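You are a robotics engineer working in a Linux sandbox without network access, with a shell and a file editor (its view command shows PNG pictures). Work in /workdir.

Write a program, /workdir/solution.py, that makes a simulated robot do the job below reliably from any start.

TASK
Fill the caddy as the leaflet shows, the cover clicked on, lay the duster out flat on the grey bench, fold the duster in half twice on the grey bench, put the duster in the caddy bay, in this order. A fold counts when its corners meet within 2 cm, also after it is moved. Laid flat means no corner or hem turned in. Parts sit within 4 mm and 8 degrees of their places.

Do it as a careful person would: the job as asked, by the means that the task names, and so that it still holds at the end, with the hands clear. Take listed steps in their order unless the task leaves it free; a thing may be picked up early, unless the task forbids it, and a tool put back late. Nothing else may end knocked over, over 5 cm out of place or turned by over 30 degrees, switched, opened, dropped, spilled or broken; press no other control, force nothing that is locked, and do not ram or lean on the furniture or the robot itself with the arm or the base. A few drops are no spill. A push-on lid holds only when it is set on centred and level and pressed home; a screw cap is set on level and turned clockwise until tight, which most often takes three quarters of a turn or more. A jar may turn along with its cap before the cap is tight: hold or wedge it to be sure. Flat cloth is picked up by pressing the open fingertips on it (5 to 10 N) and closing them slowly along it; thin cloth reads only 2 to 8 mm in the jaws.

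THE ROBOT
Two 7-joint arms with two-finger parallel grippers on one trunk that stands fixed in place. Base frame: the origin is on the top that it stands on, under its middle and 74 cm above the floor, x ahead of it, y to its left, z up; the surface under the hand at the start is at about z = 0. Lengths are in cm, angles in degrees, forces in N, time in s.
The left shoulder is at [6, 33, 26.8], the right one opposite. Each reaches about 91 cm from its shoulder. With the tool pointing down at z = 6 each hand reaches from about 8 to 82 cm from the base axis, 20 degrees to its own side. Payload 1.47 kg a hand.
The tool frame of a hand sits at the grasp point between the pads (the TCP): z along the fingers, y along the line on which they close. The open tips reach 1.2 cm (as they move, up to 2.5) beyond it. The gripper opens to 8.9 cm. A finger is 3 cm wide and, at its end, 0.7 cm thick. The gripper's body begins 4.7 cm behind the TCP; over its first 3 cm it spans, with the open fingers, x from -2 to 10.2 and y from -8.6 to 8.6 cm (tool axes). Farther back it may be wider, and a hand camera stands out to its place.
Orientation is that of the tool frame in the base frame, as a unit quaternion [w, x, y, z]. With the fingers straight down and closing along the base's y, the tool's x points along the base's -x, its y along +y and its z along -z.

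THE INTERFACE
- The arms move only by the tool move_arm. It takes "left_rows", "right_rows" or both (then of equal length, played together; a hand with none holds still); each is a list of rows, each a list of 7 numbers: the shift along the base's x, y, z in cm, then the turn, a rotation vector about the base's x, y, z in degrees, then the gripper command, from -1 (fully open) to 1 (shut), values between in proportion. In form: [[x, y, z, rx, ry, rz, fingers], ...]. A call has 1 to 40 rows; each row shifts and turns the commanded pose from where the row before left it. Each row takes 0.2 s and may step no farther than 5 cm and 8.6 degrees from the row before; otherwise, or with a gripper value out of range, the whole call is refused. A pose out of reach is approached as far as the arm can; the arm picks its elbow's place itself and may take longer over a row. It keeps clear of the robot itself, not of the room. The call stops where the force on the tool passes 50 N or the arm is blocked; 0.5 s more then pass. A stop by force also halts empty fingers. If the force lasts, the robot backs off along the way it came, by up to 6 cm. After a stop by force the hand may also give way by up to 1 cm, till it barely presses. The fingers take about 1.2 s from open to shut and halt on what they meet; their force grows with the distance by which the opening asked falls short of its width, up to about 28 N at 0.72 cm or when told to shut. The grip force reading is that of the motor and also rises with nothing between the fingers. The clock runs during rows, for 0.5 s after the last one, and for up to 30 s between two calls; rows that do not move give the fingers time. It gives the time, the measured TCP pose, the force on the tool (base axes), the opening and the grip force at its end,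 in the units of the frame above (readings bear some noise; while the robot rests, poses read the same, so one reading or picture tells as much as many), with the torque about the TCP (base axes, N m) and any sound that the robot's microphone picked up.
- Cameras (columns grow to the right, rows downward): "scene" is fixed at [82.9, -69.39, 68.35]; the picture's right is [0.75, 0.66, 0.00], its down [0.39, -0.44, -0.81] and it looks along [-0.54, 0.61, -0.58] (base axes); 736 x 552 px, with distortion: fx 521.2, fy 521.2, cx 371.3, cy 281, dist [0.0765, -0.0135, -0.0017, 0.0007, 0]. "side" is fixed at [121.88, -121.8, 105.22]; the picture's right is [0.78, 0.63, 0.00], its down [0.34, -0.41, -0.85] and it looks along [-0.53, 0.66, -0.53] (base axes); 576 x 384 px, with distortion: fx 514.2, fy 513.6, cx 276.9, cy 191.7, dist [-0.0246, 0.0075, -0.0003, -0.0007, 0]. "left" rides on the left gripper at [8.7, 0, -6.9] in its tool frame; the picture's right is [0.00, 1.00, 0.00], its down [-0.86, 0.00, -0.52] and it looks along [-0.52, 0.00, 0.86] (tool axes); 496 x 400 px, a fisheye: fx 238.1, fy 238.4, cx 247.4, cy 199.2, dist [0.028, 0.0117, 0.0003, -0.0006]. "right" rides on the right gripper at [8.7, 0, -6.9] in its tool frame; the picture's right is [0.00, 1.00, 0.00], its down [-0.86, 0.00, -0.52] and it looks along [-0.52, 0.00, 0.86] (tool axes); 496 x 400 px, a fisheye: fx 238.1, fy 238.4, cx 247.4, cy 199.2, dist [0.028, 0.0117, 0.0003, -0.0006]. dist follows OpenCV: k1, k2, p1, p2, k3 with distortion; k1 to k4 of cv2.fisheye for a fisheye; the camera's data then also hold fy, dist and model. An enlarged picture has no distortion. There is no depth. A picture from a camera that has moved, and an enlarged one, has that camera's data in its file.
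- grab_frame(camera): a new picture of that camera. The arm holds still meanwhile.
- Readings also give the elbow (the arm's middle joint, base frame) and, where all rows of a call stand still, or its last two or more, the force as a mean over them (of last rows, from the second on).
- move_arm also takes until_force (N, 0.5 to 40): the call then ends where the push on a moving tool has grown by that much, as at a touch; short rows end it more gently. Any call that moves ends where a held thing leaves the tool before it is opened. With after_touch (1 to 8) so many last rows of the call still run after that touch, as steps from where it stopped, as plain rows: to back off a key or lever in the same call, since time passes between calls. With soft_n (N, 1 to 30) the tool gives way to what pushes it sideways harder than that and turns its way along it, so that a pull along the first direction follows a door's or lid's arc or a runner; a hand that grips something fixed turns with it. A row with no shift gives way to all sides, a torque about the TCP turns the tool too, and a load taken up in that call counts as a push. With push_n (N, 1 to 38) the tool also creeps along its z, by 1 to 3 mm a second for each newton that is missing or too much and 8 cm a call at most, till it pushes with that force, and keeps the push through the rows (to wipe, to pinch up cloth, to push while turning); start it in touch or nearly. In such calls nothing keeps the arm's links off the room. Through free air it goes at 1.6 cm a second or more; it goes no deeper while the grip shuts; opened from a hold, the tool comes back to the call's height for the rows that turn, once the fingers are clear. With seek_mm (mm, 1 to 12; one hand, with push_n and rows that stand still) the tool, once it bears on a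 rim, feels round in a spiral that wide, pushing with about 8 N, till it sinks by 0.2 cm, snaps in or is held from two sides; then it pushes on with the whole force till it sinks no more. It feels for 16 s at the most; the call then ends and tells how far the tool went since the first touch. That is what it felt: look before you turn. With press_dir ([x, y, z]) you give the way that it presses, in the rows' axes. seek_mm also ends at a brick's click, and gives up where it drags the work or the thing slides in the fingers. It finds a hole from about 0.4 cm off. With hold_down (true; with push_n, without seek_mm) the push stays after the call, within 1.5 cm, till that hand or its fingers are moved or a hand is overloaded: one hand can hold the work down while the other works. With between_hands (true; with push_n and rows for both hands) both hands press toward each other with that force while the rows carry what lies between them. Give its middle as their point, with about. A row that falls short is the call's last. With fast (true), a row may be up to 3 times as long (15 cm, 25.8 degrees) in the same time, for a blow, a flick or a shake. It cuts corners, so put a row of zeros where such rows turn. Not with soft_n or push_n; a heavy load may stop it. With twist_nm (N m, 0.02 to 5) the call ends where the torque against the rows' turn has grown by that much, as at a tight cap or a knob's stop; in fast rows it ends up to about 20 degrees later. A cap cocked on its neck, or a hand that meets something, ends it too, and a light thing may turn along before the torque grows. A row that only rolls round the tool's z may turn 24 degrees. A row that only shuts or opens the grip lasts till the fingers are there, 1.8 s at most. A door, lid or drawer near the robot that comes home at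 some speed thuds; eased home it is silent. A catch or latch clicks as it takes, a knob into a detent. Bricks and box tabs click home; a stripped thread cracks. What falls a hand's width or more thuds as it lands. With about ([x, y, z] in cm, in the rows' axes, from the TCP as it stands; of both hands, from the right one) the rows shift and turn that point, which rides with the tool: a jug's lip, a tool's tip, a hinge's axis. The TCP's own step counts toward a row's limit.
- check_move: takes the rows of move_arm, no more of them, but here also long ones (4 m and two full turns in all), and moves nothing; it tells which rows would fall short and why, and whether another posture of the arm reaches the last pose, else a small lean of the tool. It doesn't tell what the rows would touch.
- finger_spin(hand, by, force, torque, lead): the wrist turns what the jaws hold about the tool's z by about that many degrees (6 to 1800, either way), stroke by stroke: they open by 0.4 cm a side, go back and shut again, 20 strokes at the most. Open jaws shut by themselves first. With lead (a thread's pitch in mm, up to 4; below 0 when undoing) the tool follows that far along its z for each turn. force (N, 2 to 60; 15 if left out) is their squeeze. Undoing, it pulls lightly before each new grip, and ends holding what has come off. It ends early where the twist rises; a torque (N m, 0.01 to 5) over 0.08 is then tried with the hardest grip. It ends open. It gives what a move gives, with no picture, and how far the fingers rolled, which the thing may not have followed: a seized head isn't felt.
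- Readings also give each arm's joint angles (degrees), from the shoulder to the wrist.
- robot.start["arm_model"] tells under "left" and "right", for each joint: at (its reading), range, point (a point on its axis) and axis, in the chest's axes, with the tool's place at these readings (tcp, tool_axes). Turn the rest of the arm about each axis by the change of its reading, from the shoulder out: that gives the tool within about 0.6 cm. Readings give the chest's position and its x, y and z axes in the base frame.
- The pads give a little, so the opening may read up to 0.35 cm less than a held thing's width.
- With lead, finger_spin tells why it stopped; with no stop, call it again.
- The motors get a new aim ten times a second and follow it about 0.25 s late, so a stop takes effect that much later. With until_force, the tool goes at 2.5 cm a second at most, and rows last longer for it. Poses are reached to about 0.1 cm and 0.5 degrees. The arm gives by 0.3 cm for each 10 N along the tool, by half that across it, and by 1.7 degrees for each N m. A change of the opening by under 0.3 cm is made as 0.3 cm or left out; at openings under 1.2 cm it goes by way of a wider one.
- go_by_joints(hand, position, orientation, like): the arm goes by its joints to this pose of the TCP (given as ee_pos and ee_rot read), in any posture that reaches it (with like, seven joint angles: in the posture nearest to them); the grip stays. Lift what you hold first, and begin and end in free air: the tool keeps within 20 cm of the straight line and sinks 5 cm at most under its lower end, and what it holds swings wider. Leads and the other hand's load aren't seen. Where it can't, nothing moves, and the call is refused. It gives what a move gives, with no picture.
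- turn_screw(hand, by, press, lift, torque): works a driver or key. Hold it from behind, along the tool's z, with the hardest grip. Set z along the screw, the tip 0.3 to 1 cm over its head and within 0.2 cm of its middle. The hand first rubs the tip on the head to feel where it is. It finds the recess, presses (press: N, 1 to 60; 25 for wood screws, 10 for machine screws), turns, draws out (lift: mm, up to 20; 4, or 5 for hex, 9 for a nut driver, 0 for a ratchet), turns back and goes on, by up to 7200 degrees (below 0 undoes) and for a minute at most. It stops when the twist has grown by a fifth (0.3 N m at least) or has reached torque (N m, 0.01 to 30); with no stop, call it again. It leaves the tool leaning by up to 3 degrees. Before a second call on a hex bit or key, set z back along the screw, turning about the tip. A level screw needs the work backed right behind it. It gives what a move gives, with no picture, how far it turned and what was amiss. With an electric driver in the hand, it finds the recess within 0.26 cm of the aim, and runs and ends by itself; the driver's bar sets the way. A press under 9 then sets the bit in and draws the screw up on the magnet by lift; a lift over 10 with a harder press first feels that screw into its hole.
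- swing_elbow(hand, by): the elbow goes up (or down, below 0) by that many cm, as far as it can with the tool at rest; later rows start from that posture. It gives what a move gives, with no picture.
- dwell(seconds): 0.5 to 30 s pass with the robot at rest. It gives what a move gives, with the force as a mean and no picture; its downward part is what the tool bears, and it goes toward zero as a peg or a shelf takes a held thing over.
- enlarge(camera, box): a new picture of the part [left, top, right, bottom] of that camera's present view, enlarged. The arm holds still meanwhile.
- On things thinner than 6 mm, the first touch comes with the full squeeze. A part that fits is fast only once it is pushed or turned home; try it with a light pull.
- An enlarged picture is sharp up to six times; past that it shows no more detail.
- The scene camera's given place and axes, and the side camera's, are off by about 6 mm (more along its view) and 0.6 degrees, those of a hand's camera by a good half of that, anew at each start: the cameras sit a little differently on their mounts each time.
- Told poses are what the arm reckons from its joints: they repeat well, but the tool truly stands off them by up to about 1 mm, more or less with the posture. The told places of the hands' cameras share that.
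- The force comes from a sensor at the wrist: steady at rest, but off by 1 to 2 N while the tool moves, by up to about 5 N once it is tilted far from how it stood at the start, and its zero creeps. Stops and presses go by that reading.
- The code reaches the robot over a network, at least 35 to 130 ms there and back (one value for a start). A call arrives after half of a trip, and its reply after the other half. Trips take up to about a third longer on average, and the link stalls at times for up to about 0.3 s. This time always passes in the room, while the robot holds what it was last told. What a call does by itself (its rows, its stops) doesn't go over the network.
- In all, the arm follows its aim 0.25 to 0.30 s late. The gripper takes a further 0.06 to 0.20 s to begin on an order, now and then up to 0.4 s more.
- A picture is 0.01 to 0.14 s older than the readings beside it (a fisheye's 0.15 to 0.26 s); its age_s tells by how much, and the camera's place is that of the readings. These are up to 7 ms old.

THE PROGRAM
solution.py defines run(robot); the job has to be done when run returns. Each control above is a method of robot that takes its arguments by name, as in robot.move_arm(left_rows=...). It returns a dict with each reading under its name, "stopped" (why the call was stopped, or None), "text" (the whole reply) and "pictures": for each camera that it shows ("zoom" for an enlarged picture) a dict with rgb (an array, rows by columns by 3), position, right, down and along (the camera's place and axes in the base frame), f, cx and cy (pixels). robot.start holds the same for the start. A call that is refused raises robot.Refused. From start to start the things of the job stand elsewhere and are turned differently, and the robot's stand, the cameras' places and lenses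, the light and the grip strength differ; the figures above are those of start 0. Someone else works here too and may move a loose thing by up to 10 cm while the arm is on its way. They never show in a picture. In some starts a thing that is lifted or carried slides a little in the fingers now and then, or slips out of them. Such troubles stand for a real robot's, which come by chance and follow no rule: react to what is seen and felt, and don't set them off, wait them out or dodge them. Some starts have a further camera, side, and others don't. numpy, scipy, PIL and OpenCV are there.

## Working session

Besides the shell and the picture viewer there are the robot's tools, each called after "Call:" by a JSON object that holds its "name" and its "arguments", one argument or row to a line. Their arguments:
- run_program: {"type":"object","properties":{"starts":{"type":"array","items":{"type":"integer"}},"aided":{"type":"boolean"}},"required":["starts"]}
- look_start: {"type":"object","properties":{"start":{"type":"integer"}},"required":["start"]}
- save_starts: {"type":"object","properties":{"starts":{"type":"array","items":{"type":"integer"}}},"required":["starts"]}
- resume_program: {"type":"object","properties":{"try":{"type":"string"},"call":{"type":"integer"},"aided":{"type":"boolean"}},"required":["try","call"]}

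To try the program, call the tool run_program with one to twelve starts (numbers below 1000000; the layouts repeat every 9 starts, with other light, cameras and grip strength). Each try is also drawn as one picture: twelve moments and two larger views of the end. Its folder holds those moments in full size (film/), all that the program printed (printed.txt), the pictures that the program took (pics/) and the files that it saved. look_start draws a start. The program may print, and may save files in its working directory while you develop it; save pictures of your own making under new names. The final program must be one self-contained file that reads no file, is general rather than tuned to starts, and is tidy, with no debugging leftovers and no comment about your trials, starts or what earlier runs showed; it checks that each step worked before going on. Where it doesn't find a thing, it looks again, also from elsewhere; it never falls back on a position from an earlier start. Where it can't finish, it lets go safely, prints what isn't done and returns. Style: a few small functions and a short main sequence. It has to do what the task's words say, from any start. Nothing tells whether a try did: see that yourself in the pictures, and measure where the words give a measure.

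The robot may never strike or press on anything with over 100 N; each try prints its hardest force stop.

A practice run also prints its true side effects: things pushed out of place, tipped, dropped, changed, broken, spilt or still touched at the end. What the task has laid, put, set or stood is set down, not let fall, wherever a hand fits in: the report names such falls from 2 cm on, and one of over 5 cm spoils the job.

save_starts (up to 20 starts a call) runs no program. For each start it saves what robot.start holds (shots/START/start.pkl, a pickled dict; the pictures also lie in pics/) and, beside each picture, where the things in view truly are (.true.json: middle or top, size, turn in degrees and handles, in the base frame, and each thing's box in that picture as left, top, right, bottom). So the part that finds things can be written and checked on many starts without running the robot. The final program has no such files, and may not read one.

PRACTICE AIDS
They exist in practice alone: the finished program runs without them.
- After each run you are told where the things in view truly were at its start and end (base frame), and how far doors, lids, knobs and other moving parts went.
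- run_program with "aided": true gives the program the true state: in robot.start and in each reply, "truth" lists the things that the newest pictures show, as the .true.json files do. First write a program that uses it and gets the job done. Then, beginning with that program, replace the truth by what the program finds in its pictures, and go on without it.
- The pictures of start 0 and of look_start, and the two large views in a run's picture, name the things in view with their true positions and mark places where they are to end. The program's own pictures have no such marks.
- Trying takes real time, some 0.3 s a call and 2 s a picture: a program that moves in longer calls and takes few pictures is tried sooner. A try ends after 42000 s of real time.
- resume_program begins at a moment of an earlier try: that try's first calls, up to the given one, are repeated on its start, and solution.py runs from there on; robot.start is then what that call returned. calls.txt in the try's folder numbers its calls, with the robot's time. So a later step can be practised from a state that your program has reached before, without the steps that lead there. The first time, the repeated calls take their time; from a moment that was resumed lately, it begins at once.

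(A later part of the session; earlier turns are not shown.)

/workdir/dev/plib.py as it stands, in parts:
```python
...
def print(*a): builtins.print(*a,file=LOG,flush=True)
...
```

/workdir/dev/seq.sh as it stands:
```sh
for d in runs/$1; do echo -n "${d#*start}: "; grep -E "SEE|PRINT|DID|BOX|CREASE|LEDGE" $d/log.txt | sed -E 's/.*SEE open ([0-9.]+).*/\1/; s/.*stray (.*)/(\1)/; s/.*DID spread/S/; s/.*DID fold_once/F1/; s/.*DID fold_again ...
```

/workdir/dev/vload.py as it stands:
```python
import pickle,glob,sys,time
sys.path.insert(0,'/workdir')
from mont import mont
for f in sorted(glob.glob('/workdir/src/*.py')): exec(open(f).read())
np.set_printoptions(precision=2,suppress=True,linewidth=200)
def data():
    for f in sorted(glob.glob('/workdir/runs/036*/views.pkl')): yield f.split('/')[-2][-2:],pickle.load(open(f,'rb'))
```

Call:
{"name": "run_program", "arguments": {
  "starts": [265,266,267,268,269,270,271,272,273,274,275,276],
  "aided": true
}}

```text
start 265: the program ran to its end; ended at 1138 s after 535 calls; force stops 0; side effects: none; picture: runs/114_start265/film.png
truly, at the start (base frame, cm): pump bottle middle [30.5, -35.4, 6.6], turned 86.0 degrees; slim black marker middle [31.3, -23.5, 6.9], turned 86.0 degrees; slim orange marker middle [30.9, -28.9, 6.9], turned 86.0 degrees; red eraser middle [41.1, -27.1, 2.5], turned 86.0 degrees; pump cover middle [40.4, -37.1, 2.6], turned 86.0 degrees; duster middle [27.4, 2.8, 2.0], its own corners [[36.1, 7.5, 0.3], [35.7, -2.5, 0.4], [17.6, -3.1, 0.3], [26.1, 14.9, 0.6]], 29% lying open; grey bench top [12.6, -2.0, 0.0], turned -90.0 degrees; caddy bay top [37.6, 39.0, 0.6], turned 90.0 degrees; small parts board middle [35.8, -30.8, 1.9], turned 86.0 degrees; cleaning caddy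 middle [37.6, 35.0, 2.0], turned 90.0 degrees
truly, at the end (base frame, cm): pump bottle middle [30.7, 25.1, 6.3], turned 105.0 degrees; slim black marker middle [36.3, 22.7, 6.2], turned 86.0 degrees; slim orange marker middle [36.3, 27.1, 6.2], turned 121.0 degrees; red eraser middle [43.0, 25.1, 2.2], turned 0.0 degrees; pump cover middle [30.7, 25.1, 10.8], turned 78.0 degrees; duster middle [37.1, 41.5, 1.8], its own corners [[30.4, 47.2, 3.3], [30.3, 48.4, 1.7], [29.9, 48.1, 1.2], [30.9, 47.9, 0.9]], 25% lying open; grey bench top [12.6, -2.0, 0.0], turned -90.0 degrees; caddy bay top [37.5, 39.1, 0.6], turned 90.0 degrees; board eraser middle [68.0, 64.6, 25.9], turned 0.0 degrees; cleaning caddy middle [37.5, 35.1, 2.0], turned 90.0 degrees
Setback (placing the bottle): it slipped out of the fingers
Setback (placing the orange marker): the orange marker has moved

start 266: the program ran to its end; ended at 1813 s after 773 calls; force stops 0; side effects: none; picture: runs/114_start266/film.png
truly, at the start (base frame, cm): pump bottle middle [32.1, -33.4, 6.6], turned 84.0 degrees; slim black marker middle [33.4, -21.5, 6.9], turned 84.0 degrees; slim orange marker middle [32.8, -26.9, 6.9], turned 84.0 degrees; red eraser middle [43.0, -25.5, 2.5], turned 84.0 degrees; pump cover middle [41.9, -35.4, 2.6], turned 84.0 degrees; duster middle [27.4, 2.8, 2.0], its own corners [[36.1, 7.5, 0.3], [35.7, -2.5, 0.4], [17.6, -3.1, 0.3], [26.1, 14.9, 0.6]], 29% lying open; grey bench top [12.6, -2.0, 0.0], turned -90.0 degrees; caddy bay top [37.6, 39.0, 0.6], turned 90.0 degrees; small parts board middle [37.6, -29.0, 1.9], turned 84.0 degrees; cleaning caddy middle [37.6, 35.0, 2.0], turned 90.0 degrees
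truly, at the end (base frame, cm): pump bottle middle [31.0, 24.7, 6.3], turned 101.0 degrees; slim black marker middle [36.6, 22.5, 6.2], turned 101.0 degrees; slim orange marker middle [36.6, 26.8, 6.2], turned 88.0 degrees; red eraser middle [43.3, 24.9, 2.2], turned 0.0 degrees; pump cover middle [31.0, 24.7, 10.8], turned 103.0 degrees; duster middle [37.2, 41.5, 1.8], its own corners [[30.3, 47.2, 3.0], [30.7, 48.8, 3.6], [30.3, 48.1, 1.9], [30.9, 48.0, 1.0]], 26% lying open; grey bench top [12.6, -2.0, 0.0], turned -90.0 degrees; caddy bay top [37.7, 38.8, 0.6], turned 90.0 degrees; cleaning caddy middle [37.7, 34.8, 2.0], turned 90.0 degrees; board eraser middle [68.0, 64.6, 25.9], turned 0.0 degrees
Setback (placing the bottle): it slipped out of the fingers
Setback (folding and stowing the duster): a hem was turned back
Setback (folding and stowing the duster): no safe way for the arms

start 267: the program ran to its end; ended at 970 s after 453 calls; force stops 0; side effects: none; picture: runs/114_start267/film.png
truly, at the start (base frame, cm): pump bottle middle [31.4, -32.9, 6.6], turned 83.0 degrees; slim black marker middle [32.9, -21.0, 6.9], turned 83.0 degrees; slim orange marker middle [32.2, -26.5, 6.9], turned 83.0 degrees; red eraser middle [42.5, -25.3, 2.5], turned 83.0 degrees; pump cover middle [41.2, -35.2, 2.6], turned 83.0 degrees; duster middle [27.4, 2.8, 2.0], its own corners [[36.1, 7.5, 0.3], [35.7, -2.5, 0.4], [17.6, -3.1, 0.3], [26.1, 14.9, 0.6]], 29% lying open; grey bench top [12.6, -2.0, 0.0], turned -90.0 degrees; caddy bay top [37.6, 39.0, 0.6], turned 90.0 degrees; small parts board middle [37.0, -28.6, 1.9], turned 83.0 degrees; cleaning caddy middle [37.6, 35.0, 2.0], turned 90.0 degrees
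truly, at the end (base frame, cm): pump bottle middle [30.6, 24.5, 6.3], turned 82.0 degrees; slim black marker middle [36.1, 22.1, 6.2], turned 104.0 degrees; slim orange marker middle [36.2, 26.3, 6.2], turned 94.0 degrees; red eraser middle [43.0, 24.3, 2.2], turned -1.0 degrees; pump cover middle [30.6, 24.5, 10.8], turned 88.0 degrees; duster middle [39.7, 37.5, 1.8], its own corners [[45.8, 30.6, 2.8], [45.3, 30.5, 0.9], [45.7, 30.3, 1.4], [46.8, 31.2, 0.9]], 25% lying open; grey bench top [12.6, -2.0, 0.0], turned -90.0 degrees; caddy bay top [37.6, 38.3, 0.6], turned 89.0 degrees; cleaning caddy middle [37.6, 34.3, 2.0], turned 89.0 degrees; board eraser middle [68.0, 64.6, 25.9], turned 0.0 degrees
Setback (placing the eraser): the eraser is not in the fingers

start 268: the program ran to its end; ended at 1034 s after 451 calls; force stops 0; side effects: none; picture: runs/114_start268/film.png
truly, at the start (base frame, cm): pump bottle middle [32.2, -34.4, 6.6], turned 109.0 degrees; slim black marker middle [28.4, -23.0, 6.9], turned 109.0 degrees; slim orange marker middle [30.2, -28.2, 6.9], turned 109.0 degrees; red eraser middle [38.8, -22.7, 2.5], turned 109.0 degrees; pump cover middle [42.0, -32.2, 2.6], turned 109.0 degrees; duster middle [27.4, 2.8, 2.0], its own corners [[36.1, 7.5, 0.3], [35.7, -2.5, 0.4], [17.6, -3.1, 0.3], [26.1, 14.9, 0.6]], 29% lying open; grey bench top [12.6, -2.0, 0.0], turned -90.0 degrees; caddy bay top [37.6, 39.0, 0.6], turned 90.0 degrees; small parts board middle [35.4, -28.1, 1.9], turned 109.0 degrees; cleaning caddy middle [37.6, 35.0, 2.0], turned 90.0 degrees
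truly, at the end (base frame, cm): pump bottle middle [31.3, 25.0, 6.3], turned 119.0 degrees; slim black marker middle [36.8, 22.8, 6.2], turned 102.0 degrees; slim orange marker middle [36.9, 27.1, 6.2], turned 122.0 degrees; red eraser middle [43.7, 24.9, 2.2], turned 0.0 degrees; pump cover middle [31.3, 25.0, 10.8], turned 112.0 degrees; duster middle [38.4, 41.4, 2.1], its own corners [[31.5, 47.6, 2.4], [31.1, 48.4, 0.9], [33.5, 48.0, 0.9], [43.1, 44.0, 0.9]], 25% lying open; grey bench top [12.6, -2.0, 0.0], turned -90.0 degrees; caddy bay top [38.2, 39.1, 0.6], turned 90.0 degrees; cleaning caddy middle [38.1, 35.1, 2.0], turned 90.0 degrees; board eraser middle [68.0, 64.6, 25.9], turned 0.0 degrees

start 269: the program ran to its end; ended at 1022 s after 464 calls; force stops 0; side effects: none; picture: runs/114_start269/film.png
truly, at the start (base frame, cm): pump bottle middle [30.0, -21.3, 6.6], turned 84.0 degrees; slim black marker middle [31.3, -9.4, 6.9], turned 84.0 degrees; slim orange marker middle [30.7, -14.8, 6.9], turned 84.0 degrees; red eraser middle [40.9, -13.4, 2.5], turned 84.0 degrees; pump cover middle [39.8, -23.4, 2.6], turned 84.0 degrees; duster middle [27.4, 12.8, 2.0], its own corners [[36.1, 17.5, 0.3], [35.7, 7.5, 0.4], [17.6, 6.9, 0.3], [26.1, 24.9, 0.6]], 29% lying open; grey bench top [12.6, 8.0, 0.0], turned -90.0 degrees; caddy bay top [37.6, 49.0, 0.6], turned 90.0 degrees; cleaning caddy middle [37.6, 45.0, 2.0], turned 90.0 degrees; small parts board middle [35.5, -16.9, 1.9], turned 84.0 degrees
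truly, at the end (base frame, cm): pump bottle middle [31.0, 35.4, 6.3], turned 84.0 degrees; slim black marker middle [36.6, 33.1, 6.2], turned 16.0 degrees; slim orange marker middle [36.6, 37.4, 6.2], turned 80.0 degrees; red eraser middle [43.3, 35.5, 2.2], turned 0.0 degrees; pump cover middle [31.0, 35.4, 10.8], turned 74.0 degrees; duster middle [37.0, 51.8, 1.8], its own corners [[30.1, 58.7, 1.3], [30.6, 58.2, 0.9], [30.3, 57.7, 3.6], [30.5, 58.7, 1.8]], 26% lying open; grey bench top [12.6, 8.0, 0.0], turned -90.0 degrees; caddy bay top [37.7, 49.4, 0.6], turned 90.0 degrees; cleaning caddy middle [37.8, 45.4, 2.0], turned 90.0 degrees; board eraser middle [68.0, 74.6, 25.9], turned 0.0 degrees

start 270: the program ran to its end; ended at 866 s after 405 calls; force stops 0; side effects: none; picture: runs/114_start270/film.png
truly, at the start (base frame, cm): pump bottle middle [33.5, -36.5, 6.6], turned 111.0 degrees; slim black marker middle [29.2, -25.3, 6.9], turned 111.0 degrees; slim orange marker middle [31.2, -30.4, 6.9], turned 111.0 degrees; red eraser middle [39.7, -24.6, 2.5], turned 111.0 degrees; pump cover middle [43.2, -33.9, 2.6], turned 111.0 degrees; duster middle [27.4, 2.8, 2.0], its own corners [[36.1, 7.5, 0.3], [35.7, -2.5, 0.4], [17.6, -3.1, 0.3], [26.1, 14.9, 0.6]], 29% lying open; grey bench top [12.6, -2.0, 0.0], turned -90.0 degrees; caddy bay top [37.6, 39.0, 0.6], turned 90.0 degrees; small parts board middle [36.4, -30.1, 1.9], turned 111.0 degrees; cleaning caddy middle [37.6, 35.0, 2.0], turned 90.0 degrees
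truly, at the end (base frame, cm): pump bottle middle [30.6, 25.1, 6.3], turned 119.0 degrees; slim black marker middle [36.2, 22.7, 6.2], turned 120.0 degrees; slim orange marker middle [36.2, 27.0, 6.2], turned 120.0 degrees; red eraser middle [42.9, 25.0, 2.2], turned 179.0 degrees; pump cover middle [30.6, 25.1, 10.8], turned 109.0 degrees; duster middle [36.6, 41.5, 1.8], its own corners [[29.9, 48.4, 1.4], [30.2, 48.4, 0.9], [29.8, 47.5, 3.4], [30.4, 48.4, 2.0]], 26% lying open; grey bench top [12.6, -2.0, 0.0], turned -90.0 degrees; caddy bay top [37.5, 39.0, 0.6], turned 90.0 degrees; board eraser middle [68.0, 64.6, 25.9], turned 0.0 degrees; cleaning caddy middle [37.5, 35.0, 2.0], turned 90.0 degrees

start 271: the program ran to its end; ended at 1024 s after 469 calls; force stops 0; side effects: none; picture: runs/114_start271/film.png
truly, at the start (base frame, cm): pump bottle middle [30.6, -30.1, 6.6], turned 98.0 degrees; slim black marker middle [28.9, -18.2, 6.9], turned 98.0 degrees; slim orange marker middle [29.7, -23.7, 6.9], turned 98.0 degrees; red eraser middle [39.3, -19.8, 2.5], turned 98.0 degrees; pump cover middle [40.6, -29.8, 2.6], turned 98.0 degrees; duster middle [27.4, 2.8, 2.0], its own corners [[36.1, 7.5, 0.3], [35.7, -2.5, 0.4], [17.6, -3.1, 0.3], [26.1, 14.9, 0.6]], 29% lying open; grey bench top [12.6, -2.0, 0.0], turned -90.0 degrees; caddy bay top [37.6, 39.0, 0.6], turned 90.0 degrees; small parts board middle [34.8, -24.5, 1.9], turned 98.0 degrees; cleaning caddy middle [37.6, 35.0, 2.0], turned 90.0 degrees
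truly, at the end (base frame, cm): pump bottle middle [30.7, 27.3, 6.3], turned 110.0 degrees; slim black marker middle [36.3, 25.2, 6.2], turned 108.0 degrees; slim orange marker middle [36.2, 29.5, 6.2], turned 108.0 degrees; red eraser middle [43.1, 27.7, 2.2], turned 1.0 degrees; pump cover middle [30.7, 27.3, 10.8], turned 89.0 degrees; duster middle [36.2, 43.9, 1.8], its own corners [[29.4, 50.7, 0.9], [29.3, 49.7, 3.4], [29.8, 50.8, 3.4], [29.5, 50.8, 2.7]], 26% lying open; grey bench top [12.6, -2.0, 0.0], turned -90.0 degrees; caddy bay top [37.2, 41.5, 0.6], turned 91.0 degrees; cleaning caddy middle [37.3, 37.5, 2.0], turned 91.0 degrees; board eraser middle [68.0, 64.6, 25.9], turned 0.0 degrees
Setback (placing the bottle): it slipped out of the fingers

start 272: the program ran to its end; ended at 939 s after 433 calls; force stops 0; side effects: none; picture: runs/114_start272/film.png
truly, at the start (base frame, cm): pump bottle middle [6.8, -17.0, 6.6], turned 52.0 degrees; slim black marker middle [14.2, -7.5, 6.9], turned 52.0 degrees; slim orange marker middle [10.8, -11.9, 6.9], turned 52.0 degrees; red eraser middle [20.2, -16.1, 2.5], turned 52.0 degrees; pump cover middle [14.0, -23.9, 2.6], turned 52.0 degrees; duster middle [28.4, 10.9, 2.0], its own corners [[37.9, 8.1, 0.3], [30.5, 1.3, 0.4], [17.4, 13.6, 0.3], [36.1, 20.4, 0.6]], 29% lying open; grey bench top [14.6, 18.0, 0.0], turned -135.0 degrees; caddy bay top [61.2, 29.3, 0.6], turned 45.0 degrees; cleaning caddy middle [58.4, 26.5, 2.0], turned 45.0 degrees; small parts board middle [13.8, -16.1, 1.9], turned 52.0 degrees
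truly, at the end (base frame, cm): pump bottle middle [48.3, 25.9, 6.3], turned 67.0 degrees; slim black marker middle [50.6, 20.3, 6.2], turned 93.0 degrees; slim orange marker middle [53.6, 23.4, 6.2], turned 58.0 degrees; red eraser middle [57.0, 17.2, 2.2], turned -45.0 degrees; pump cover middle [48.3, 25.9, 10.8], turned 61.0 degrees; duster middle [64.9, 32.5, 1.9], its own corners [[73.7, 32.9, 3.1], [73.8, 32.6, 0.9], [74.5, 32.1, 1.4], [74.3, 32.9, 0.9]], 25% lying open; grey bench top [14.6, 18.0, 0.0], turned -135.0 degrees; caddy bay top [63.0, 31.0, 0.6], turned 45.0 degrees; cleaning caddy middle [60.1, 28.2, 2.0], turned 45.0 degrees; board eraser middle [100.8, 25.9, 25.9], turned -45.0 degrees

start 273: the program ran to its end; ended at 1274 s after 559 calls; force stops 0; side effects: none; picture: runs/114_start273/film.png
truly, at the start (base frame, cm): pump bottle middle [8.9, -11.6, 6.6], turned 19.0 degrees; slim black marker middle [20.2, -7.6, 6.9], turned 19.0 degrees; slim orange marker middle [15.0, -9.5, 6.9], turned 19.0 degrees; red eraser middle [20.7, -18.1, 2.5], turned 19.0 degrees; pump cover middle [11.2, -21.4, 2.6], turned 19.0 degrees; duster middle [28.5, 10.9, 2.0], its own corners [[37.9, 8.1, 0.3], [30.5, 1.3, 0.4], [17.4, 13.6, 0.3], [36.1, 20.4, 0.6]], 29% lying open; grey bench top [14.6, 18.0, 0.0], turned -135.0 degrees; caddy bay top [61.2, 29.3, 0.6], turned 45.0 degrees; cleaning caddy middle [58.4, 26.4, 2.0], turned 45.0 degrees; small parts board middle [15.2, -14.7, 1.9], turned 19.0 degrees
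truly, at the end (base frame, cm): pump bottle middle [48.3, 25.7, 6.3], turned 5.0 degrees; slim black marker middle [50.6, 20.1, 6.2], turned -16.0 degrees; slim orange marker middle [53.7, 23.1, 6.2], turned 16.0 degrees; red eraser middle [57.1, 17.0, 2.2], turned -45.0 degrees; pump cover middle [48.3, 25.7, 10.8], turned 32.0 degrees; duster middle [61.5, 28.9, 1.8], its own corners [[61.7, 19.0, 1.3], [61.6, 19.5, 0.9], [62.0, 20.4, 3.9], [61.7, 19.0, 1.9]], 25% lying open; grey bench top [14.6, 18.0, 0.0], turned -135.0 degrees; caddy bay top [62.9, 30.9, 0.6], turned 45.0 degrees; cleaning caddy middle [60.1, 28.0, 2.0], turned 45.0 degrees; board eraser middle [100.8, 25.9, 25.9], turned -45.0 degrees
Setback (folding and stowing the duster): the pinch missed the cloth
Setback (folding and stowing the duster): the pinch missed the cloth
Setback (folding and stowing the duster): it slipped out of the fingers
Setback (folding and stowing the duster): the pinch missed the cloth
Setback (folding and stowing the duster): the pinch missed the cloth

start 274: the program ran to its end; ended at 961 s after 443 calls; force stops 0; side effects: none; picture: runs/114_start274/film.png
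truly, at the start (base frame, cm): pump bottle middle [30.5, -35.4, 6.6], turned 86.0 degrees; slim black marker middle [31.3, -23.5, 6.9], turned 86.0 degrees; slim orange marker middle [30.9, -28.9, 6.9], turned 86.0 degrees; red eraser middle [41.1, -27.1, 2.5], turned 86.0 degrees; pump cover middle [40.4, -37.1, 2.6], turned 86.0 degrees; duster middle [27.4, 2.8, 2.0], its own corners [[36.1, 7.5, 0.3], [35.7, -2.5, 0.4], [17.6, -3.1, 0.3], [26.1, 14.9, 0.6]], 29% lying open; grey bench top [12.6, -2.0, 0.0], turned -90.0 degrees; caddy bay top [37.6, 39.0, 0.6], turned 90.0 degrees; small parts board middle [35.8, -30.8, 1.9], turned 86.0 degrees; cleaning caddy middle [37.6, 35.0, 2.0], turned 90.0 degrees
truly, at the end (base frame, cm): pump bottle middle [30.6, 25.0, 6.3], turned 126.0 degrees; slim black marker middle [36.2, 22.7, 6.2], turned 85.0 degrees; slim orange marker middle [36.2, 27.0, 6.2], turned 90.0 degrees; red eraser middle [43.0, 24.9, 2.2], turned 0.0 degrees; pump cover middle [30.6, 25.0, 10.8], turned 91.0 degrees; duster middle [36.7, 41.2, 1.8], its own corners [[29.4, 48.3, 1.3], [29.6, 47.8, 0.9], [29.8, 46.5, 3.4], [29.8, 48.3, 1.9]], 27% lying open; grey bench top [12.6, -2.0, 0.0], turned -90.0 degrees; caddy bay top [37.5, 39.0, 0.6], turned 90.0 degrees; cleaning caddy middle [37.5, 35.0, 2.0], turned 90.0 degrees; board eraser middle [68.0, 64.6, 25.9], turned 0.0 degrees
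Setback (placing the eraser): the eraser is not in the fingers

start 275: the program ran to its end; ended at 984 s after 447 calls; force stops 0; side effects: none; picture: runs/114_start275/film.png
truly, at the start (base frame, cm): pump bottle middle [32.1, -33.4, 6.6], turned 84.0 degrees; slim black marker middle [33.4, -21.5, 6.9], turned 84.0 degrees; slim orange marker middle [32.8, -26.9, 6.9], turned 84.0 degrees; red eraser middle [43.0, -25.5, 2.5], turned 84.0 degrees; pump cover middle [41.9, -35.4, 2.6], turned 84.0 degrees; duster middle [27.4, 2.8, 2.0], its own corners [[36.1, 7.5, 0.3], [35.7, -2.5, 0.4], [17.6, -3.1, 0.3], [26.1, 14.9, 0.6]], 29% lying open; grey bench top [12.6, -2.0, 0.0], turned -90.0 degrees; caddy bay top [37.6, 39.0, 0.6], turned 90.0 degrees; small parts board middle [37.6, -29.0, 1.9], turned 84.0 degrees; cleaning caddy middle [37.6, 35.0, 2.0], turned 90.0 degrees
truly, at the end (base frame, cm): pump bottle middle [30.6, 25.1, 6.3], turned 75.0 degrees; slim black marker middle [36.2, 22.8, 6.2], turned 100.0 degrees; slim orange marker middle [36.2, 27.1, 6.2], turned 83.0 degrees; red eraser middle [43.0, 25.1, 2.2], turned 0.0 degrees; pump cover middle [30.6, 25.1, 10.8], turned 90.0 degrees; duster middle [39.6, 38.7, 1.8], its own corners [[46.0, 32.0, 2.9], [45.3, 32.1, 0.9], [46.0, 31.6, 1.3], [46.7, 32.0, 0.9]], 26% lying open; grey bench top [12.6, -2.0, 0.0], turned -90.0 degrees; caddy bay top [37.4, 39.1, 0.6], turned 90.0 degrees; cleaning caddy middle [37.4, 35.1, 2.0], turned 90.0 degrees; board eraser middle [68.0, 64.6, 25.9], turned 0.0 degrees
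Setback (placing the eraser): the eraser has moved

start 276: the program ran to its end; ended at 980 s after 440 calls; force stops 0; side effects: none; picture: runs/114_start276/film.png
truly, at the start (base frame, cm): pump bottle middle [31.4, -32.9, 6.6], turned 83.0 degrees; slim black marker middle [32.9, -21.0, 6.9], turned 83.0 degrees; slim orange marker middle [32.2, -26.5, 6.9], turned 83.0 degrees; red eraser middle [42.5, -25.3, 2.5], turned 83.0 degrees; pump cover middle [41.2, -35.2, 2.6], turned 83.0 degrees; duster middle [27.4, 2.8, 2.0], its own corners [[36.1, 7.5, 0.3], [35.7, -2.5, 0.4], [17.6, -3.1, 0.3], [26.1, 14.9, 0.6]], 29% lying open; grey bench top [12.6, -2.0, 0.0], turned -90.0 degrees; caddy bay top [37.6, 39.0, 0.6], turned 90.0 degrees; small parts board middle [37.0, -28.6, 1.9], turned 83.0 degrees; cleaning caddy middle [37.6, 35.0, 2.0], turned 90.0 degrees
truly, at the end (base frame, cm): pump bottle middle [31.0, 24.7, 6.3], turned 131.0 degrees; slim black marker middle [36.5, 22.4, 6.2], turned 102.0 degrees; slim orange marker middle [36.5, 26.7, 6.2], turned 87.0 degrees; red eraser middle [43.4, 24.7, 2.2], turned 0.0 degrees; pump cover middle [31.0, 24.7, 10.8], turned 104.0 degrees; duster middle [36.9, 41.1, 1.8], its own corners [[30.0, 46.8, 3.1], [30.9, 48.1, 1.9], [29.9, 48.1, 1.4], [30.1, 47.8, 0.9]], 25% lying open; grey bench top [12.6, -2.0, 0.0], turned -90.0 degrees; caddy bay top [37.9, 38.7, 0.6], turned 89.0 degrees; cleaning caddy middle [37.8, 34.7, 2.0], turned 89.0 degrees; board eraser middle [68.0, 64.6, 25.9], turned 0.0 degrees
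Setback (placing the eraser): the eraser is not in the fingers
```

```bash
cd /workdir; python3 dev/ev4.py 'runs/114_*' | sed -E 's/  CA/\n CA/g; s/ 3D [0-9.]+//g'; sh dev/seq.sh 'runs/114_*'
```

```text
runs/runs/114_*: grep: runs/runs/114_*/log.txt: No such file or directory
```

```bash
cd /workdir && python3 dev/ev4.py '114_*' | sed -E 's/  CA/\n CA/g; s/ 3D [0-9.]+//g'; sh dev/seq.sh '114_*'
```

```text
265 A 0.4,0.5 F1  0.3, 0.4  1.1, 0.3  F2n  0.3, 0.3| -0.1, 1.4| -0.6,-0.3| MAX 1.8 z0.3,0.9,1.2,2.2 w1.1
 CA  1.0, 0.5|  0.7, 1.4|  0.5,-0.7| MAX 2.0 z0.9,1.4,1.6,2.7 w1.9 o0.27
 CA  1.0, 0.3|  0.6, 0.5|  0.6,-0.7| MAX 1.2 z0.9,1.2,1.7,3.3 w1.9 o0.25
266 A 0.4,0.4 F1  0.6, 0.4  1.2, 0.3  F2n  0.5, 0.3| -0.8, 1.3| -1.0,-1.7| MAX 3.1 z0.3,0.9,1.2,2.1 w0.8
266 A 0.4,0.4 F1  0.3, 0.5  0.4, 0.3  F2n  0.4, 0.4|  0.1, 0.8| -0.2,-0.7| MAX 1.5 z0.3,0.8,2.5,2.5 w0.8
 CA  0.8, 0.4|  0.0, 1.1|  0.3,-0.9| MAX 2.0 z1.0,1.8,2.6,2.8 w2.0 o0.26
 CA  0.6, 0.1|  0.2, 0.8|  0.6,-0.8| MAX 1.6 z1.0,1.9,3.6,3.0 w2.0 o0.26
267 B 0.5,0.5 F1  0.7,-0.1  0.4,-0.1  F2m  0.4, 0.2| -0.1, 1.7| -0.4, 0.1| MAX 1.7 z0.3,0.8,1.0,2.0 w1.0
 CA  0.2, 0.4| -0.5, 2.4| -0.3, 0.6| MAX 2.4 z0.9,1.4,0.9,2.6 w2.3 o0.27
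 CA  0.2, 0.4| -0.8, 1.4| -0.1, 0.5| MAX 1.7 z0.9,1.4,0.9,2.8 w2.3 o0.25
268 A 0.4,0.4 F1  0.5, 0.5  1.0, 0.3  F2n  0.4, 0.4| -0.2, 1.2| -0.7,-0.5| MAX 1.8 z0.3,0.9,1.2,2.2 w0.9
 CA  9.9, 3.7| 12.4, 4.5| 11.5, 3.3| MAX 13.2 z0.9,0.9,1.4,2.9 w1.7 o0.25
 CA  9.3, 4.7| 11.7, 5.2| 11.3, 4.4| MAX 12.8 z0.9,0.9,0.9,2.4 w1.7 o0.25
269 A 0.4,0.5 F1  0.2, 0.5  0.7, 0.4  F2n  0.3, 0.4|  0.1, 1.3| -0.2,-0.4| MAX 1.7 z0.3,0.8,1.2,2.4 w0.9
 CA  0.6, 0.7|  0.5, 1.4|  0.3,-0.3| MAX 1.7 z0.9,1.3,1.7,2.9 w1.9 o0.27
 CA  0.5, 0.5|  0.1, 0.5|  0.3,-0.5| MAX 1.0 z0.9,1.3,1.8,3.6 w1.9 o0.26
270 A 0.5,0.5 F1  0.4, 0.2  0.6, 0.3  F2n  0.4, 0.2|  0.1, 1.0| -0.2,-0.7| MAX 1.7 z0.3,0.9,1.3,2.3 w1.1
 CA  0.3, 0.2| -0.0, 0.9|  0.0,-1.0| MAX 1.9 z0.9,1.5,1.9,2.8 w2.2 o0.27
 CA  0.3, 0.0| -0.2,-0.0|  0.4,-0.9| MAX 1.1 z0.9,1.4,2.0,3.4 w2.2 o0.26
271 B 0.5,0.5 F1  0.7, 0.3  0.2, 0.3  F2n  0.6, 0.3| -0.2, 0.2|  0.3,-1.0| MAX 1.3 z0.3,0.9,1.5,2.4 w0.9
 CA  0.2, 0.2| -0.1,-0.0| -0.2,-1.3| MAX 1.6 z0.9,1.5,2.1,2.9 w2.0 o0.26
 CA -0.1, 0.1| -0.4, 0.1|  0.2,-1.0| MAX 1.2 z0.9,2.7,3.4,3.4 w2.0 o0.26
272 B 0.4,0.4 F1  0.8, 0.1  0.7,-0.2  F2m  0.8, 0.2|  0.1, 1.9| -0.3,-0.1| MAX 2.0 z0.3,0.8,0.9,2.0 w0.9
 CA  0.8, 0.1|  0.2, 1.7| -0.5, 0.2| MAX 1.7 z0.9,1.3,1.0,2.6 w1.9 o0.26
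 CA  0.8, 0.2|  0.1, 0.6| -0.3, 0.1| MAX 1.1 z0.9,1.4,0.9,3.1 w1.9 o0.25
273 A 0.4,0.4 F1  0.6, 0.1  0.6, 0.0  F2n  0.6, 0.1|  0.7, 0.4|  0.5,-1.5| MAX 1.9 z0.3,0.8,1.3,2.3 w0.9
 CA  0.4, 0.9|  0.3, 0.9| -0.6,-0.8| MAX 2.0 z0.9,1.3,1.9,2.9 w1.9 o0.26
 CA  0.4, 0.3|  0.4, 0.3| -0.3,-0.9| MAX 1.4 z0.9,1.3,1.9,3.9 w1.9 o0.25
274 A 0.4,0.4 F1  0.2, 0.3  0.6, 0.2  F2n  0.3, 0.3|  0.0, 1.0| -0.2,-0.7| MAX 1.7 z0.3,0.8,1.3,2.3 w1.0
 CA  0.2, 0.7| -0.1, 1.2| -0.1,-1.1| MAX 2.3 z0.9,1.3,1.7,2.8 w2.1 o0.28
 CA  0.2, 0.5| -0.2, 0.5| -0.1,-1.3| MAX 1.8 z0.9,1.3,1.9,3.4 w2.1 o0.27
275 B 0.4,0.4 F1  0.7,-0.2  0.2,-0.3  F2m  0.3, 0.3|  0.0, 2.0| -0.2, 0.4| MAX 2.0 z0.3,0.8,1.0,2.0 w1.0
 CA  0.5, 0.9|  0.1, 2.4|  0.1, 0.8| MAX 2.4 z0.9,1.3,1.0,2.6 w2.1 o0.26
 CA  0.4, 0.7| -0.0, 1.4|  0.0, 0.7| MAX 1.4 z0.9,1.3,0.9,2.9 w2.1 o0.26
276 A 0.4,0.4 F1  0.1, 0.1  0.6, 0.2  F2n  0.1, 0.1|  0.0, 1.1| -0.2,-0.7| MAX 1.8 z0.3,0.9,1.5,2.2 w0.9
 CA  0.3, 0.4| -0.1, 1.2| -0.1,-1.1| MAX 2.3 z1.0,1.6,2.0,2.9 w2.1 o0.26
 CA  0.2, 0.3| -0.8, 0.3|  0.2,-1.0| MAX 1.6 z0.9,1.4,1.9,3.1 w2.1 o0.25
265: [it slipped out] [the orange mar] 0.29 (11.4) S 0.75 (2.2) S 0.88 (1.7) S 1.00 (0.6) F1 0.51 (1.1) L0.14 L0.57 F2 0.27 (0.8) c.028 L1.92 P C 0.27 (0.9) c.039 N 0.25 (1.1) 
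266: [it slipped out] 0.29 (12.4) S 0.75 (3.0) S 0.88 (2.0) S 1.00 (0.6) F1 0.52 (0.9) L0.14 L0.54 F2 0.28 (1.3) c.194 [a hem was turn] 0.28 (1.1) c.160 [no safe way fo] 0.28 (1.1) c.138 C 0.34 (3.2) S 0.56 (9.6) S 0.56 (4.9) S 0.82 (5.6) S 0.92 (1.3) S 1.00 (0.4) F1 0.50 (0.6) L0.15 L0.52 F2 0.27 (0.9) c.021 L1.92 P C 0.26 (1.1) c.029 N 0.26 (1.2) 
267: [the eraser is ] 0.29 (13.0) S 0.87 (2.9) S 1.00 (0.5) F1 0.50 (0.6) L0.37 L0.19 F2 0.27 (0.8) c.021 L1.86 P C 0.27 (1.0) c.028 N 0.25 (0.9) 
268: 0.29 (11.3) S 0.79 (1.9) S 0.94 (6.0) S 1.00 (0.4) F1 0.51 (1.0) L0.15 L0.58 F2 0.26 (1.0) c.015 L1.91 P C 0.25 (1.2) c.024 N 0.25 (1.8) 
269: 0.29 (11.6) S 0.51 (14.2) S 0.91 (1.6) S 1.00 (0.4) F1 0.51 (0.6) L0.14 L0.82 F2 0.27 (0.7) c.025 L1.84 P C 0.27 (0.9) c.045 N 0.26 (0.7) 
270: 0.29 (11.7) S 0.87 (2.3) S 1.00 (0.5) F1 0.51 (0.7) L0.14 L0.46 F2 0.27 (0.6) c.019 L1.99 P C 0.27 (0.9) c.035 N 0.26 (1.0) 
271: [it slipped out] 0.29 (12.8) S 0.75 (6.0) S 0.99 (0.5) F1 0.52 (0.8) L0.21 L0.65 F2 0.27 (0.9) c.015 L1.55 P C 0.26 (0.8) c.023 N 0.26 (0.8) 
272: 0.29 (11.6) S 0.60 (4.5) S 0.68 (5.9) S 1.00 (1.0) F1 0.51 (0.7) L0.21 L0.18 F2 0.27 (1.0) c.023 L2.14 P C 0.26 (1.1) c.030 N 0.25 (1.0) 
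273: 0.29 (12.0) S 0.64 (4.0) [the pinch miss] 0.64 (4.8) [the pinch miss] 0.65 (4.6) [it slipped out] 0.66 (4.2) [the pinch miss] 0.66 (4.1) S 0.93 (2.6) [the pinch miss] 0.94 (2.5) S 1.00 (0.3) F1 0.51 (0.7) L0.14 L0.55 F2 0.26 (0.8) c.019 L1.96 P C 0.26 (0.9) c.029 N 0.25 (0.9) 
274: [the eraser is ] 0.29 (12.2) S 0.92 (1.5) S 1.00 (0.4) F1 0.51 (0.8) L0.15 L0.51 F2 0.26 (0.9) c.019 L1.94 P C 0.28 (1.2) c.034 N 0.27 (1.0) 
275: [the eraser has] 0.29 (11.9) S 0.81 (3.4) S 1.00 (0.4) F1 0.50 (0.9) L0.42 L0.18 F2 0.28 (0.7) c.020 L1.75 P C 0.26 (1.0) c.029 N 0.26 (0.8) 
276: [the eraser is ] 0.29 (10.9) S 0.81 (1.8) S 1.00 (0.5) F1 0.50 (0.8) L0.17 L0.33 F2 0.26 (0.8) c.027 L2.10 P C 0.26 (1.1) c.038 N 0.25 (1.1) 
```

```bash
cd /workdir && cat dev/nu.py | head -30; tail -32 runs/114_start268/log.txt | cut -c1-260
```

```text
# per nudge: corner positions in bay frame (u,v from bay centre), before and after, bottom layer first
exec(open('/workdir/dev/vload.py').read())
for d in sum((sorted(glob.glob('/workdir/runs/'+g)) for g in sys.argv[1].split(',')),[]):
  E=pickle.load(open(d+'/events.pkl','rb')); P=pickle.load(open(d+'/views.pkl','rb'))[-1]['poses']; p,A=P['caddy']; B=p+A@BAY
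  j=max(i for i,e in enumerate(E) if e['kind']=='pinch' and e['layers']==4); e=E[j]; (h,path),=e['stroke'].items()
  c0=np.array(e['truth']['own_corners']); o=np.argsort(c0[:,2]); R=E[j+1]['r']; u0=-unit(at_height(path[3][0]-path[2][0],0)); u=R@u0
  u=max([A[:,0],-A[:,0],A[:,1],-A[:,1]],key=lambda a:a@u); S=[x for x in E[j:] if x['kind']=='see']
  c1,c2=(np.array(s['truth']['own_corners'])[o]-B for s in S[:2]); v=np.cross(u,UP); m=np.sign(c1[0]@v); v*=m
  tips=path[2][0]+tip_length(path[2][2])*path[2][1][:,2]+u0*path[2][2]/2
  co=box_of(evenly(S[0]['outline'][ConvexHull(S[0]['outline'][:,:2]).vertices]),u)[0]
  print(d[-3:],'nm'[int(m<0)],'u%4.0f'%bearing(u@A),'cam%2.0f tilt%3.0f'%((R@path[2][1][:,0])@v,np.degrees(np.arcsin(-(R@path[2][1][:,2])@v))),'bite',((c0[o]-tips)@u0).round(1),'tw%3.0f'%((bearing(co[0]+co[1]-co[2]-co[3])-bearing(u)+180)%360-180),'u',(c1@u).round(1),'du',((c2-c1)@u).round(1),'dv',((c2-c1)@v).round(1),'top %.1f'%S[0]['truth']['top_z'])
[862 #372]   move_arm {'until_force': 3} l [ 41.51 -11.06   3.32] F[ 0.3 -0.9  2.9] w4.93 stopped in row 10 (left hand): the force on the tool changed
[865 #373]   move_arm {'push_n': 10, 'press_dir': [0, 0, -1]} l [41.69 -9.14  3.35] F[-0.7 -3.1  9.9] w0.92 
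[882 #381] DID fold_again
[882 #381] ORDER [0, 1, 2, 3]
[910 #392] SEE open 0.26 top 3.5 [[35.4,15.0,2.2],[34.9,16.7,1.2],[34.3,15.9,0.9],[34.7,15.5,0.3]] d [0.6 0.9 1.  1.2 1.4 1.8]
[910 #392] BOX [[34.8,16.8],[33.3,0.8],[48.5,1.2],[49.5,15.4]] stray 1.0
[910 #392] CREASE 0.015
[912 #394] LEDGE 1.91 true [0.43 0.79 1.65 0.  ]
[929 #401] fit 2 ['caddy'] [ 0.01 -0.04 -0.  ] 0.61
[929 #401] DID pat
[929 #401] chose 0.31 ['left'] room [1.56]
[929 #401] chose 1.31 ['left'] room [2.64]
[929 #401] chose 1.30 ['left'] room [1.3]
[929 #401] chose 0.31 ['left'] room [0.39]
[929 #401] chose 1.31 ['left'] room [2.64]
[929 #401] chose 0.31 ['left'] room [4.1]
[929 #401] chose 0.31 ['left'] room [4.1]
[941 #408]   move_arm {'until_force': 3} l [38.87 10.35  2.76] F[-0.2 -0.3  3.1] w8.7 stopped in row 9 (left hand): the force on the tool changed 
[943 #409]   move_arm {'push_n': 10, 'press_dir': [0, 0, -1]} l [42.98  9.87  3.87] F[-2.4 -0.7 10. ] w1.67 
[969 #420]   move_arm {'until_force': 3} l [32.04 39.53  5.04] F[ 0.3 -0.4  3.3] w1.6 stopped in row 3 (left hand): the force on the tool changed 
[970 #421]   move_arm {'push_n': 7, 'press_dir': [0, 0, -1]} l [35.08 39.45  3.07] F[-0.2 -0.5  3.6] w8.84 
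[981 #424] DID carry
[1009 #438] SEE open 0.25 top 4.1 [[32.2,43.4,2.9],[31.2,44.5,1.4],[33.8,43.9,0.9],[43.9,40.9,0.9]] d [ 1.5  1.7  2.7 10.5 12.  13.2]
[1009 #438] BOX [[31.0,44.6],[32.7,29.3],[47.2,31.4],[45.6,45.8]] stray 1.2
[1009 #438] CREASE 0.024
[1009 #438] chose 0.00 ['left'] room [2.62]
[1014 #442]   move_arm {'until_force': 3} l [37.56 40.51  3.75] F[-0.3 -0.5  3.2] w8.77 stopped in row 10 (left hand): the force on the tool changed
[1017 #443]   move_arm {'push_n': 4, 'press_dir': [0, 0, -1]} l [36.56 44.8   3.68] F[ 0.3 -2.3  3.6] w8.77 
[1023 #444] DID nudge
[1034 #451] SEE open 0.25 top 3.9 [[31.5,47.6,2.4],[31.1,48.4,0.9],[33.5,48.0,0.9],[43.1,44.0,0.9]] d [ 0.9  2.   2.4 10.4 12.1 12.8]
[1034 #451] BOX [[30.5,48.4],[31.3,33.0],[45.4,34.5],[45.1,48.1]] stray 1.8
[1034 #451] END real 2140
```

```bash
cd /workdir && cat > /tmp/cw.py <<'E'
import pickle,glob,numpy as np,sys
np.set_printoptions(precision=2,suppress=True,linewidth=200)
for d in sorted(sum([glob.glob('runs/%s_*'%r) for r in sys.argv[1:]],[])):
    try: E=pickle.load(open(d+'/events.pkl','rb'))
    except Exception: continue
    for i,e in enumerate(E):
        if e['kind']=='pinch' and e['layers']==4:
            h,=e['stroke']; P=e['stroke'][h]
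            see=[x for x in E[:i] if x['kind']=='see'][-1]
            T=np.array(see['truth']['own_corners']); T=T[np.argsort(T[:,2])]
            out=P[2][0]-P[3][0]; out[2]=0; out/=np.linalg.norm(out)
            tip=P[2][0]+1.27*P[2][1][:,2]+out*P[2][2]/2
            nx=[x for x in E[i:] if x['kind']=='see']
            M=None
            if nx:
                c=np.array(nx[0]['truth']['own_corners']); M=np.linalg.norm(c[:,None,:2]-c[:,:2],axis=2).max()
            print(d[5:],h[0],'w %.2f'%e['w'][h],'bite',(T-tip)@out,'z %.2f'%e['pose'][h][0][2],'MAX %.1f'%M)
E
python3 /tmp/cw.py 092 099 100 114
```

```text
092_start213 l w 2.08 bite [-0.32  0.08  0.28  0.05] z 3.61 MAX 1.7
092_start214 l w 2.09 bite [ 0.31  0.33  0.28 -0.42] z 3.89 MAX 2.0
092_start215 l w 2.04 bite [ 0.    0.22  0.09 -0.16] z 3.62 MAX 1.7
092_start216 l w 1.92 bite [-0.11  0.85 -0.01 -0.23] z 3.69 MAX 1.5
092_start217 l w 1.79 bite [ 0.05  0.73  0.27 -0.71] z 3.65 MAX 1.7
092_start218 l w 2.12 bite [-0.18  0.58 -0.4  -0.09] z 3.74 MAX 3.3
092_start219 l w 2.29 bite [ 0.59  0.97  0.36 -0.  ] z 3.69 MAX 2.5
092_start220 l w 1.91 bite [ 0.2   0.62 -0.25 -0.81] z 3.84 MAX 1.9
092_start221 l w 2.01 bite [-0.07  0.62 -0.13 -0.13] z 3.63 MAX 1.9
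092_start222 l w 2.23 bite [-0.32  0.05  0.06 -0.38] z 3.69 MAX 1.9
092_start223 l w 1.95 bite [-0.15  0.52 -0.3  -0.75] z 3.69 MAX 2.3
092_start224 l w 1.99 bite [ 0.1   0.04  0.21 -0.3 ] z 3.65 MAX 1.9
099_start225 l w 1.76 bite [-0.43  0.4  -0.7  -0.99] z 3.64 MAX 2.4
099_start226 l w 2.16 bite [-0.3   0.22 -0.05 -0.24] z 3.65 MAX 2.0
099_start227 l w 1.83 bite [-0.67 -0.   -0.33 -0.69] z 3.78 MAX 1.4
099_start228 l w 1.85 bite [-0.53  0.37 -0.   -0.31] z 3.73 MAX 2.1
099_start229 l w 2.08 bite [ 0.07  0.29  0.05 -0.56] z 3.86 MAX 2.0
099_start230 l w 2.24 bite [-0.24  0.07  0.2   0.03] z 3.76 MAX 2.1
099_start231 l w 1.96 bite [-1.11 -0.13 -0.55 -0.1 ] z 3.77 MAX 3.8
099_start233 l w 1.91 bite [-0.09  0.4   0.15 -0.84] z 3.75 MAX 1.6
099_start236 l w 1.89 bite [-0.56  0.39  0.24 -0.4 ] z 3.80 MAX 2.2
099_start237 l w 1.97 bite [-0.89 -0.33 -0.37 -0.11] z 3.59 MAX 2.2
099_start245 l w 2.05 bite [-2.23  0.02 -0.14 -0.93] z 3.69 MAX 1.6
099_start246 l w 1.88 bite [-0.22  0.9   0.2  -0.46] z 3.78 MAX 1.8
100_start247 l w 2.04 bite [ 0.23  0.65  0.44 -0.08] z 3.73 MAX 2.0
100_start248 l w 1.87 bite [-0.37  0.38  0.02 -0.62] z 3.68 MAX 1.8
100_start249 l w 2.06 bite [ 0.12  0.59  0.14 -0.32] z 3.74 MAX 1.8
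100_start250 l w 1.88 bite [ 0.16  0.8   0.09 -0.62] z 3.69 MAX 1.7
100_start251 l w 1.90 bite [-0.49  0.43  0.06 -0.39] z 3.86 MAX 2.2
100_start252 l w 1.79 bite [ 0.01 -0.26  0.62 -0.87] z 3.83 MAX 2.0
100_start253 l w 2.16 bite [ 0.16  0.36  0.06 -0.24] z 3.75 MAX 1.8
100_start254 l w 1.85 bite [-0.41  0.38  0.13 -0.44] z 3.73 MAX 2.4
100_start255 l w 2.04 bite [-0.7   0.01  0.15  0.  ] z 3.79 MAX 2.1
100_start262 l w 1.96 bite [0.35 0.56 0.19 0.02] z 3.93 MAX 1.8
100_start263 l w 1.97 bite [-0.48  0.62  0.2  -0.25] z 3.73 MAX 1.8
100_start264 l w 2.20 bite [-0.02  0.55  0.14 -0.31] z 3.77 MAX 2.1
114_start265 l w 1.93 bite [ 0.18  0.5   0.19 -0.44] z 3.76 MAX 2.0
114_start266 l w 1.97 bite [-0.    0.42  0.15 -0.24] z 3.61 MAX 2.0
114_start267 l w 2.29 bite [ 0.01  0.41 -0.08 -0.39] z 3.81 MAX 2.4
114_start268 l w 1.67 bite [ 0.22  0.66  0.14 -0.52] z 3.87 MAX 13.2
114_start269 l w 1.89 bite [-0.04  0.22  0.08 -0.21] z 3.63 MAX 1.7
114_start270 l w 2.23 bite [ 0.05  0.46  0.2  -0.18] z 3.72 MAX 1.9
114_start271 l w 2.05 bite [-0.34  0.26 -0.54 -0.05] z 3.68 MAX 1.6
114_start272 l w 1.87 bite [ 0.04  0.82  0.29 -0.31] z 3.77 MAX 1.7
114_start273 l w 1.88 bite [-0.63 -0.06  0.08 -0.15] z 3.82 MAX 2.0
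114_start274 l w 2.12 bite [-0.14  0.18 -0.08 -0.38] z 3.82 MAX 2.3
114_start275 l w 2.12 bite [-0.03  0.28  0.03 -0.22] z 3.81 MAX 2.4
114_start276 l w 2.07 bite [ 0.05  0.16  0.14 -0.2 ] z 3.75 MAX 2.3
```

```bash
cd /workdir && cat dev/s22.py; cat q.txt 2>/dev/null; sed -n 405,424p runs/114_start268/calls.txt | cut -c1-200; ls runs/114_start268/pics | tail -30
```

```text
# ---- study: carry / nudge variants from a twice-folded state; each run takes the next line of q.txt (first line: first run number)
import glob as _g
_Q=open('/workdir/q.txt').read().strip().split('\n')
_K=max(int(d.split('/')[-1][:3]) for d in _g.glob('/workdir/runs/[0-9]*'))-int(_Q[0])
def R(f=6,d=2,z=2.8,r=-15): return OVER_RIM[:4]+[(f+.6,4.4,0,0),(f,2,0,0),(f,.8,0,0),(f-3,1.5,0,8.7),(f-3.1,z,r,8.7),(f-3.1-d,z,r,8.7),(f-3.1-d,15,0,8.7)]
V=dict(du=None,ov=1.3,iu=4.8,iv=4.8,w=5,force=4,carry=0,bite=.2,inset=6,snap=0,first=0); V.update(eval('dict(%s)'%_Q[1+min(max(_K,0),len(_Q)-2)]))
resume_from('/workdir/runs/%s/views.pkl'%V['run']); STACK_PINCH=8.7,V['bite']; INSET=V['inset']; OVER_RIM=V.get('rim',OVER_RIM)
def _corners(rig):
    for cam in ('scene',*HANDS):
        rig.robot.grab_frame(camera=cam)
        if _truth(): return np.array(_truth()['own_corners'])
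def make_room(*a): return True
def nudges(eyes, corners):
    p, axes = eyes.poses['caddy']
    hems = unit(corners[0] + corners[1] - corners[2] - corners[3])
    twist = turn(UP, (bearing(axes[:, 0]) - bearing(hems) + 45) % 90 - 45)
    sides = np.array([hems, np.cross(hems, normal(corners))])
    start = corners[0] - (V['iu'], V['iv']) @ sides; B=at_height(p + axes @ BAY, 0)
    eu=9.1-V['iu'] if V['du'] is None else (start-B)@twist@hems+V['du']
    end = B + twist @ ((eu,9.4+V['ov']-V['iv']) @ sides)
    for hand, hold in product(HANDS, MILD):
        axes = across(sides[V['first']], *hold)
        yield abs(hold[1]) / 12, {hand: [by_tips(start + z * UP, axes, V['w']) for z in (18, 6, 1.5)] + [by_tips(end + z * UP, twist @ axes, V['w']) for z in (2.7, 18)]}
def tend_duster(rig,eyes,folds):
    E=pickle.load(open('/workdir/runs/%s/events.pkl'%V['run'],'rb'))
    j=max(i for i,e in enumerate(E) if e['kind']=='pinch' and e['layers']==4); o=np.argsort(np.array(E[j]['truth']['own_corners'])[:,2])
    u=[e['r'] for e in E[:j] if e['kind']=='lay' and len(e['stroke'])==2][-1]; order=([ORDERS[0]]+[e['order'] for e in E[:j] if 'order' in e])[-1]
    box=lambda ol:box_of(evenly(ol[ConvexHull(ol[:,:2]).vertices]),u)[0][order]
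    def show(tag):
        c=_corners(rig)[o]; v=np.cross(u,UP)*(1-2*order[0]); p,A=eyes.poses['caddy']
        print(tag,'at %.1f,%.1f '%tuple((c[0]-p-A@BAY)@x for x in (u,v)),' '.join('%4.1f,%4.1f|'%((x-c[0])@u,(x-c[0])@v) for x in c[1:]),'MAX %.1f'%np.linalg.norm(c[:,None,:2]-c[:,:2],axis=2).max(),c[:,2],'top',_truth()['top_z'])
    print(_Q[1+min(max(_K,0),len(_Q)-2)])
    if V['carry']:
        u=carry(rig,eyes,shelvings(rig,eyes,box([e for e in E[:j] if e['kind']=='see'][-1]['outline'])),4)@u; show('CA'); ol=see_duster(eyes,1.8)[0]
    else: u=E[j+1]['r']@u; ol=E[j+2]['outline']
    nudge(rig,eyes,box(ol)); show('NU')
    return True
_lp=lay_pressed
def lay_pressed(rig, stroke, force=7):
    if 'rim' not in V: return _lp(rig,stroke)
    h,=stroke; _lp(rig,part(stroke,0,-2)); V['snap'] and snap(rig,'roll',[h],scene=False,span=20); rig.move(part(stroke,-2,-1),.4); V['snap'] and snap(rig,'drag',[h],scene=False,span=20); rig.move(part(stroke,-1))
112
run='100_start247',iu=6,iv=4.8,w=8.7,carry=1,rim=R(6.3,2)
run='100_start247',du=1,iu=4.8,iv=4.8,w=5,ov=1.1,carry=1,rim=R(6.3,2)
405 938.4 s go_by_joints
406 939.2 s move_arm
407 940.9 s move_arm
408 943.4 s move_arm
409 950.3 s move_arm
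410 951.5 s move_arm
411 953.6 s move_arm
412 956.7 s move_arm
413 958.2 s go_by_joints
414 959.2 s move_arm
415 962.4 s move_arm
416 964.0 s move_arm
417 965.5 s move_arm
418 967.6 s move_arm
419 968.7 s move_arm
420 969.9 s move_arm
421 976.4 s move_arm
422 977.5 s move_arm
423 979.3 s move_arm
424 981.0 s move_arm
412_zoom.json
412_zoom.png
416_zoom.json
416_zoom.png
418_zoom.json
418_zoom.png
436_zoom.json
436_zoom.png
441_zoom.json
441_zoom.png
443_zoom.json
443_zoom.png
445_zoom.json
445_zoom.png
447_zoom.json
447_zoom.png
453_zoom.json
453_zoom.png
483_zoom.json
483_zoom.png
489_zoom.json
489_zoom.png
491_zoom.json
491_zoom.png
501_zoom.json
501_zoom.png
503_zoom.json
503_zoom.png
505_zoom.json
505_zoom.png
```

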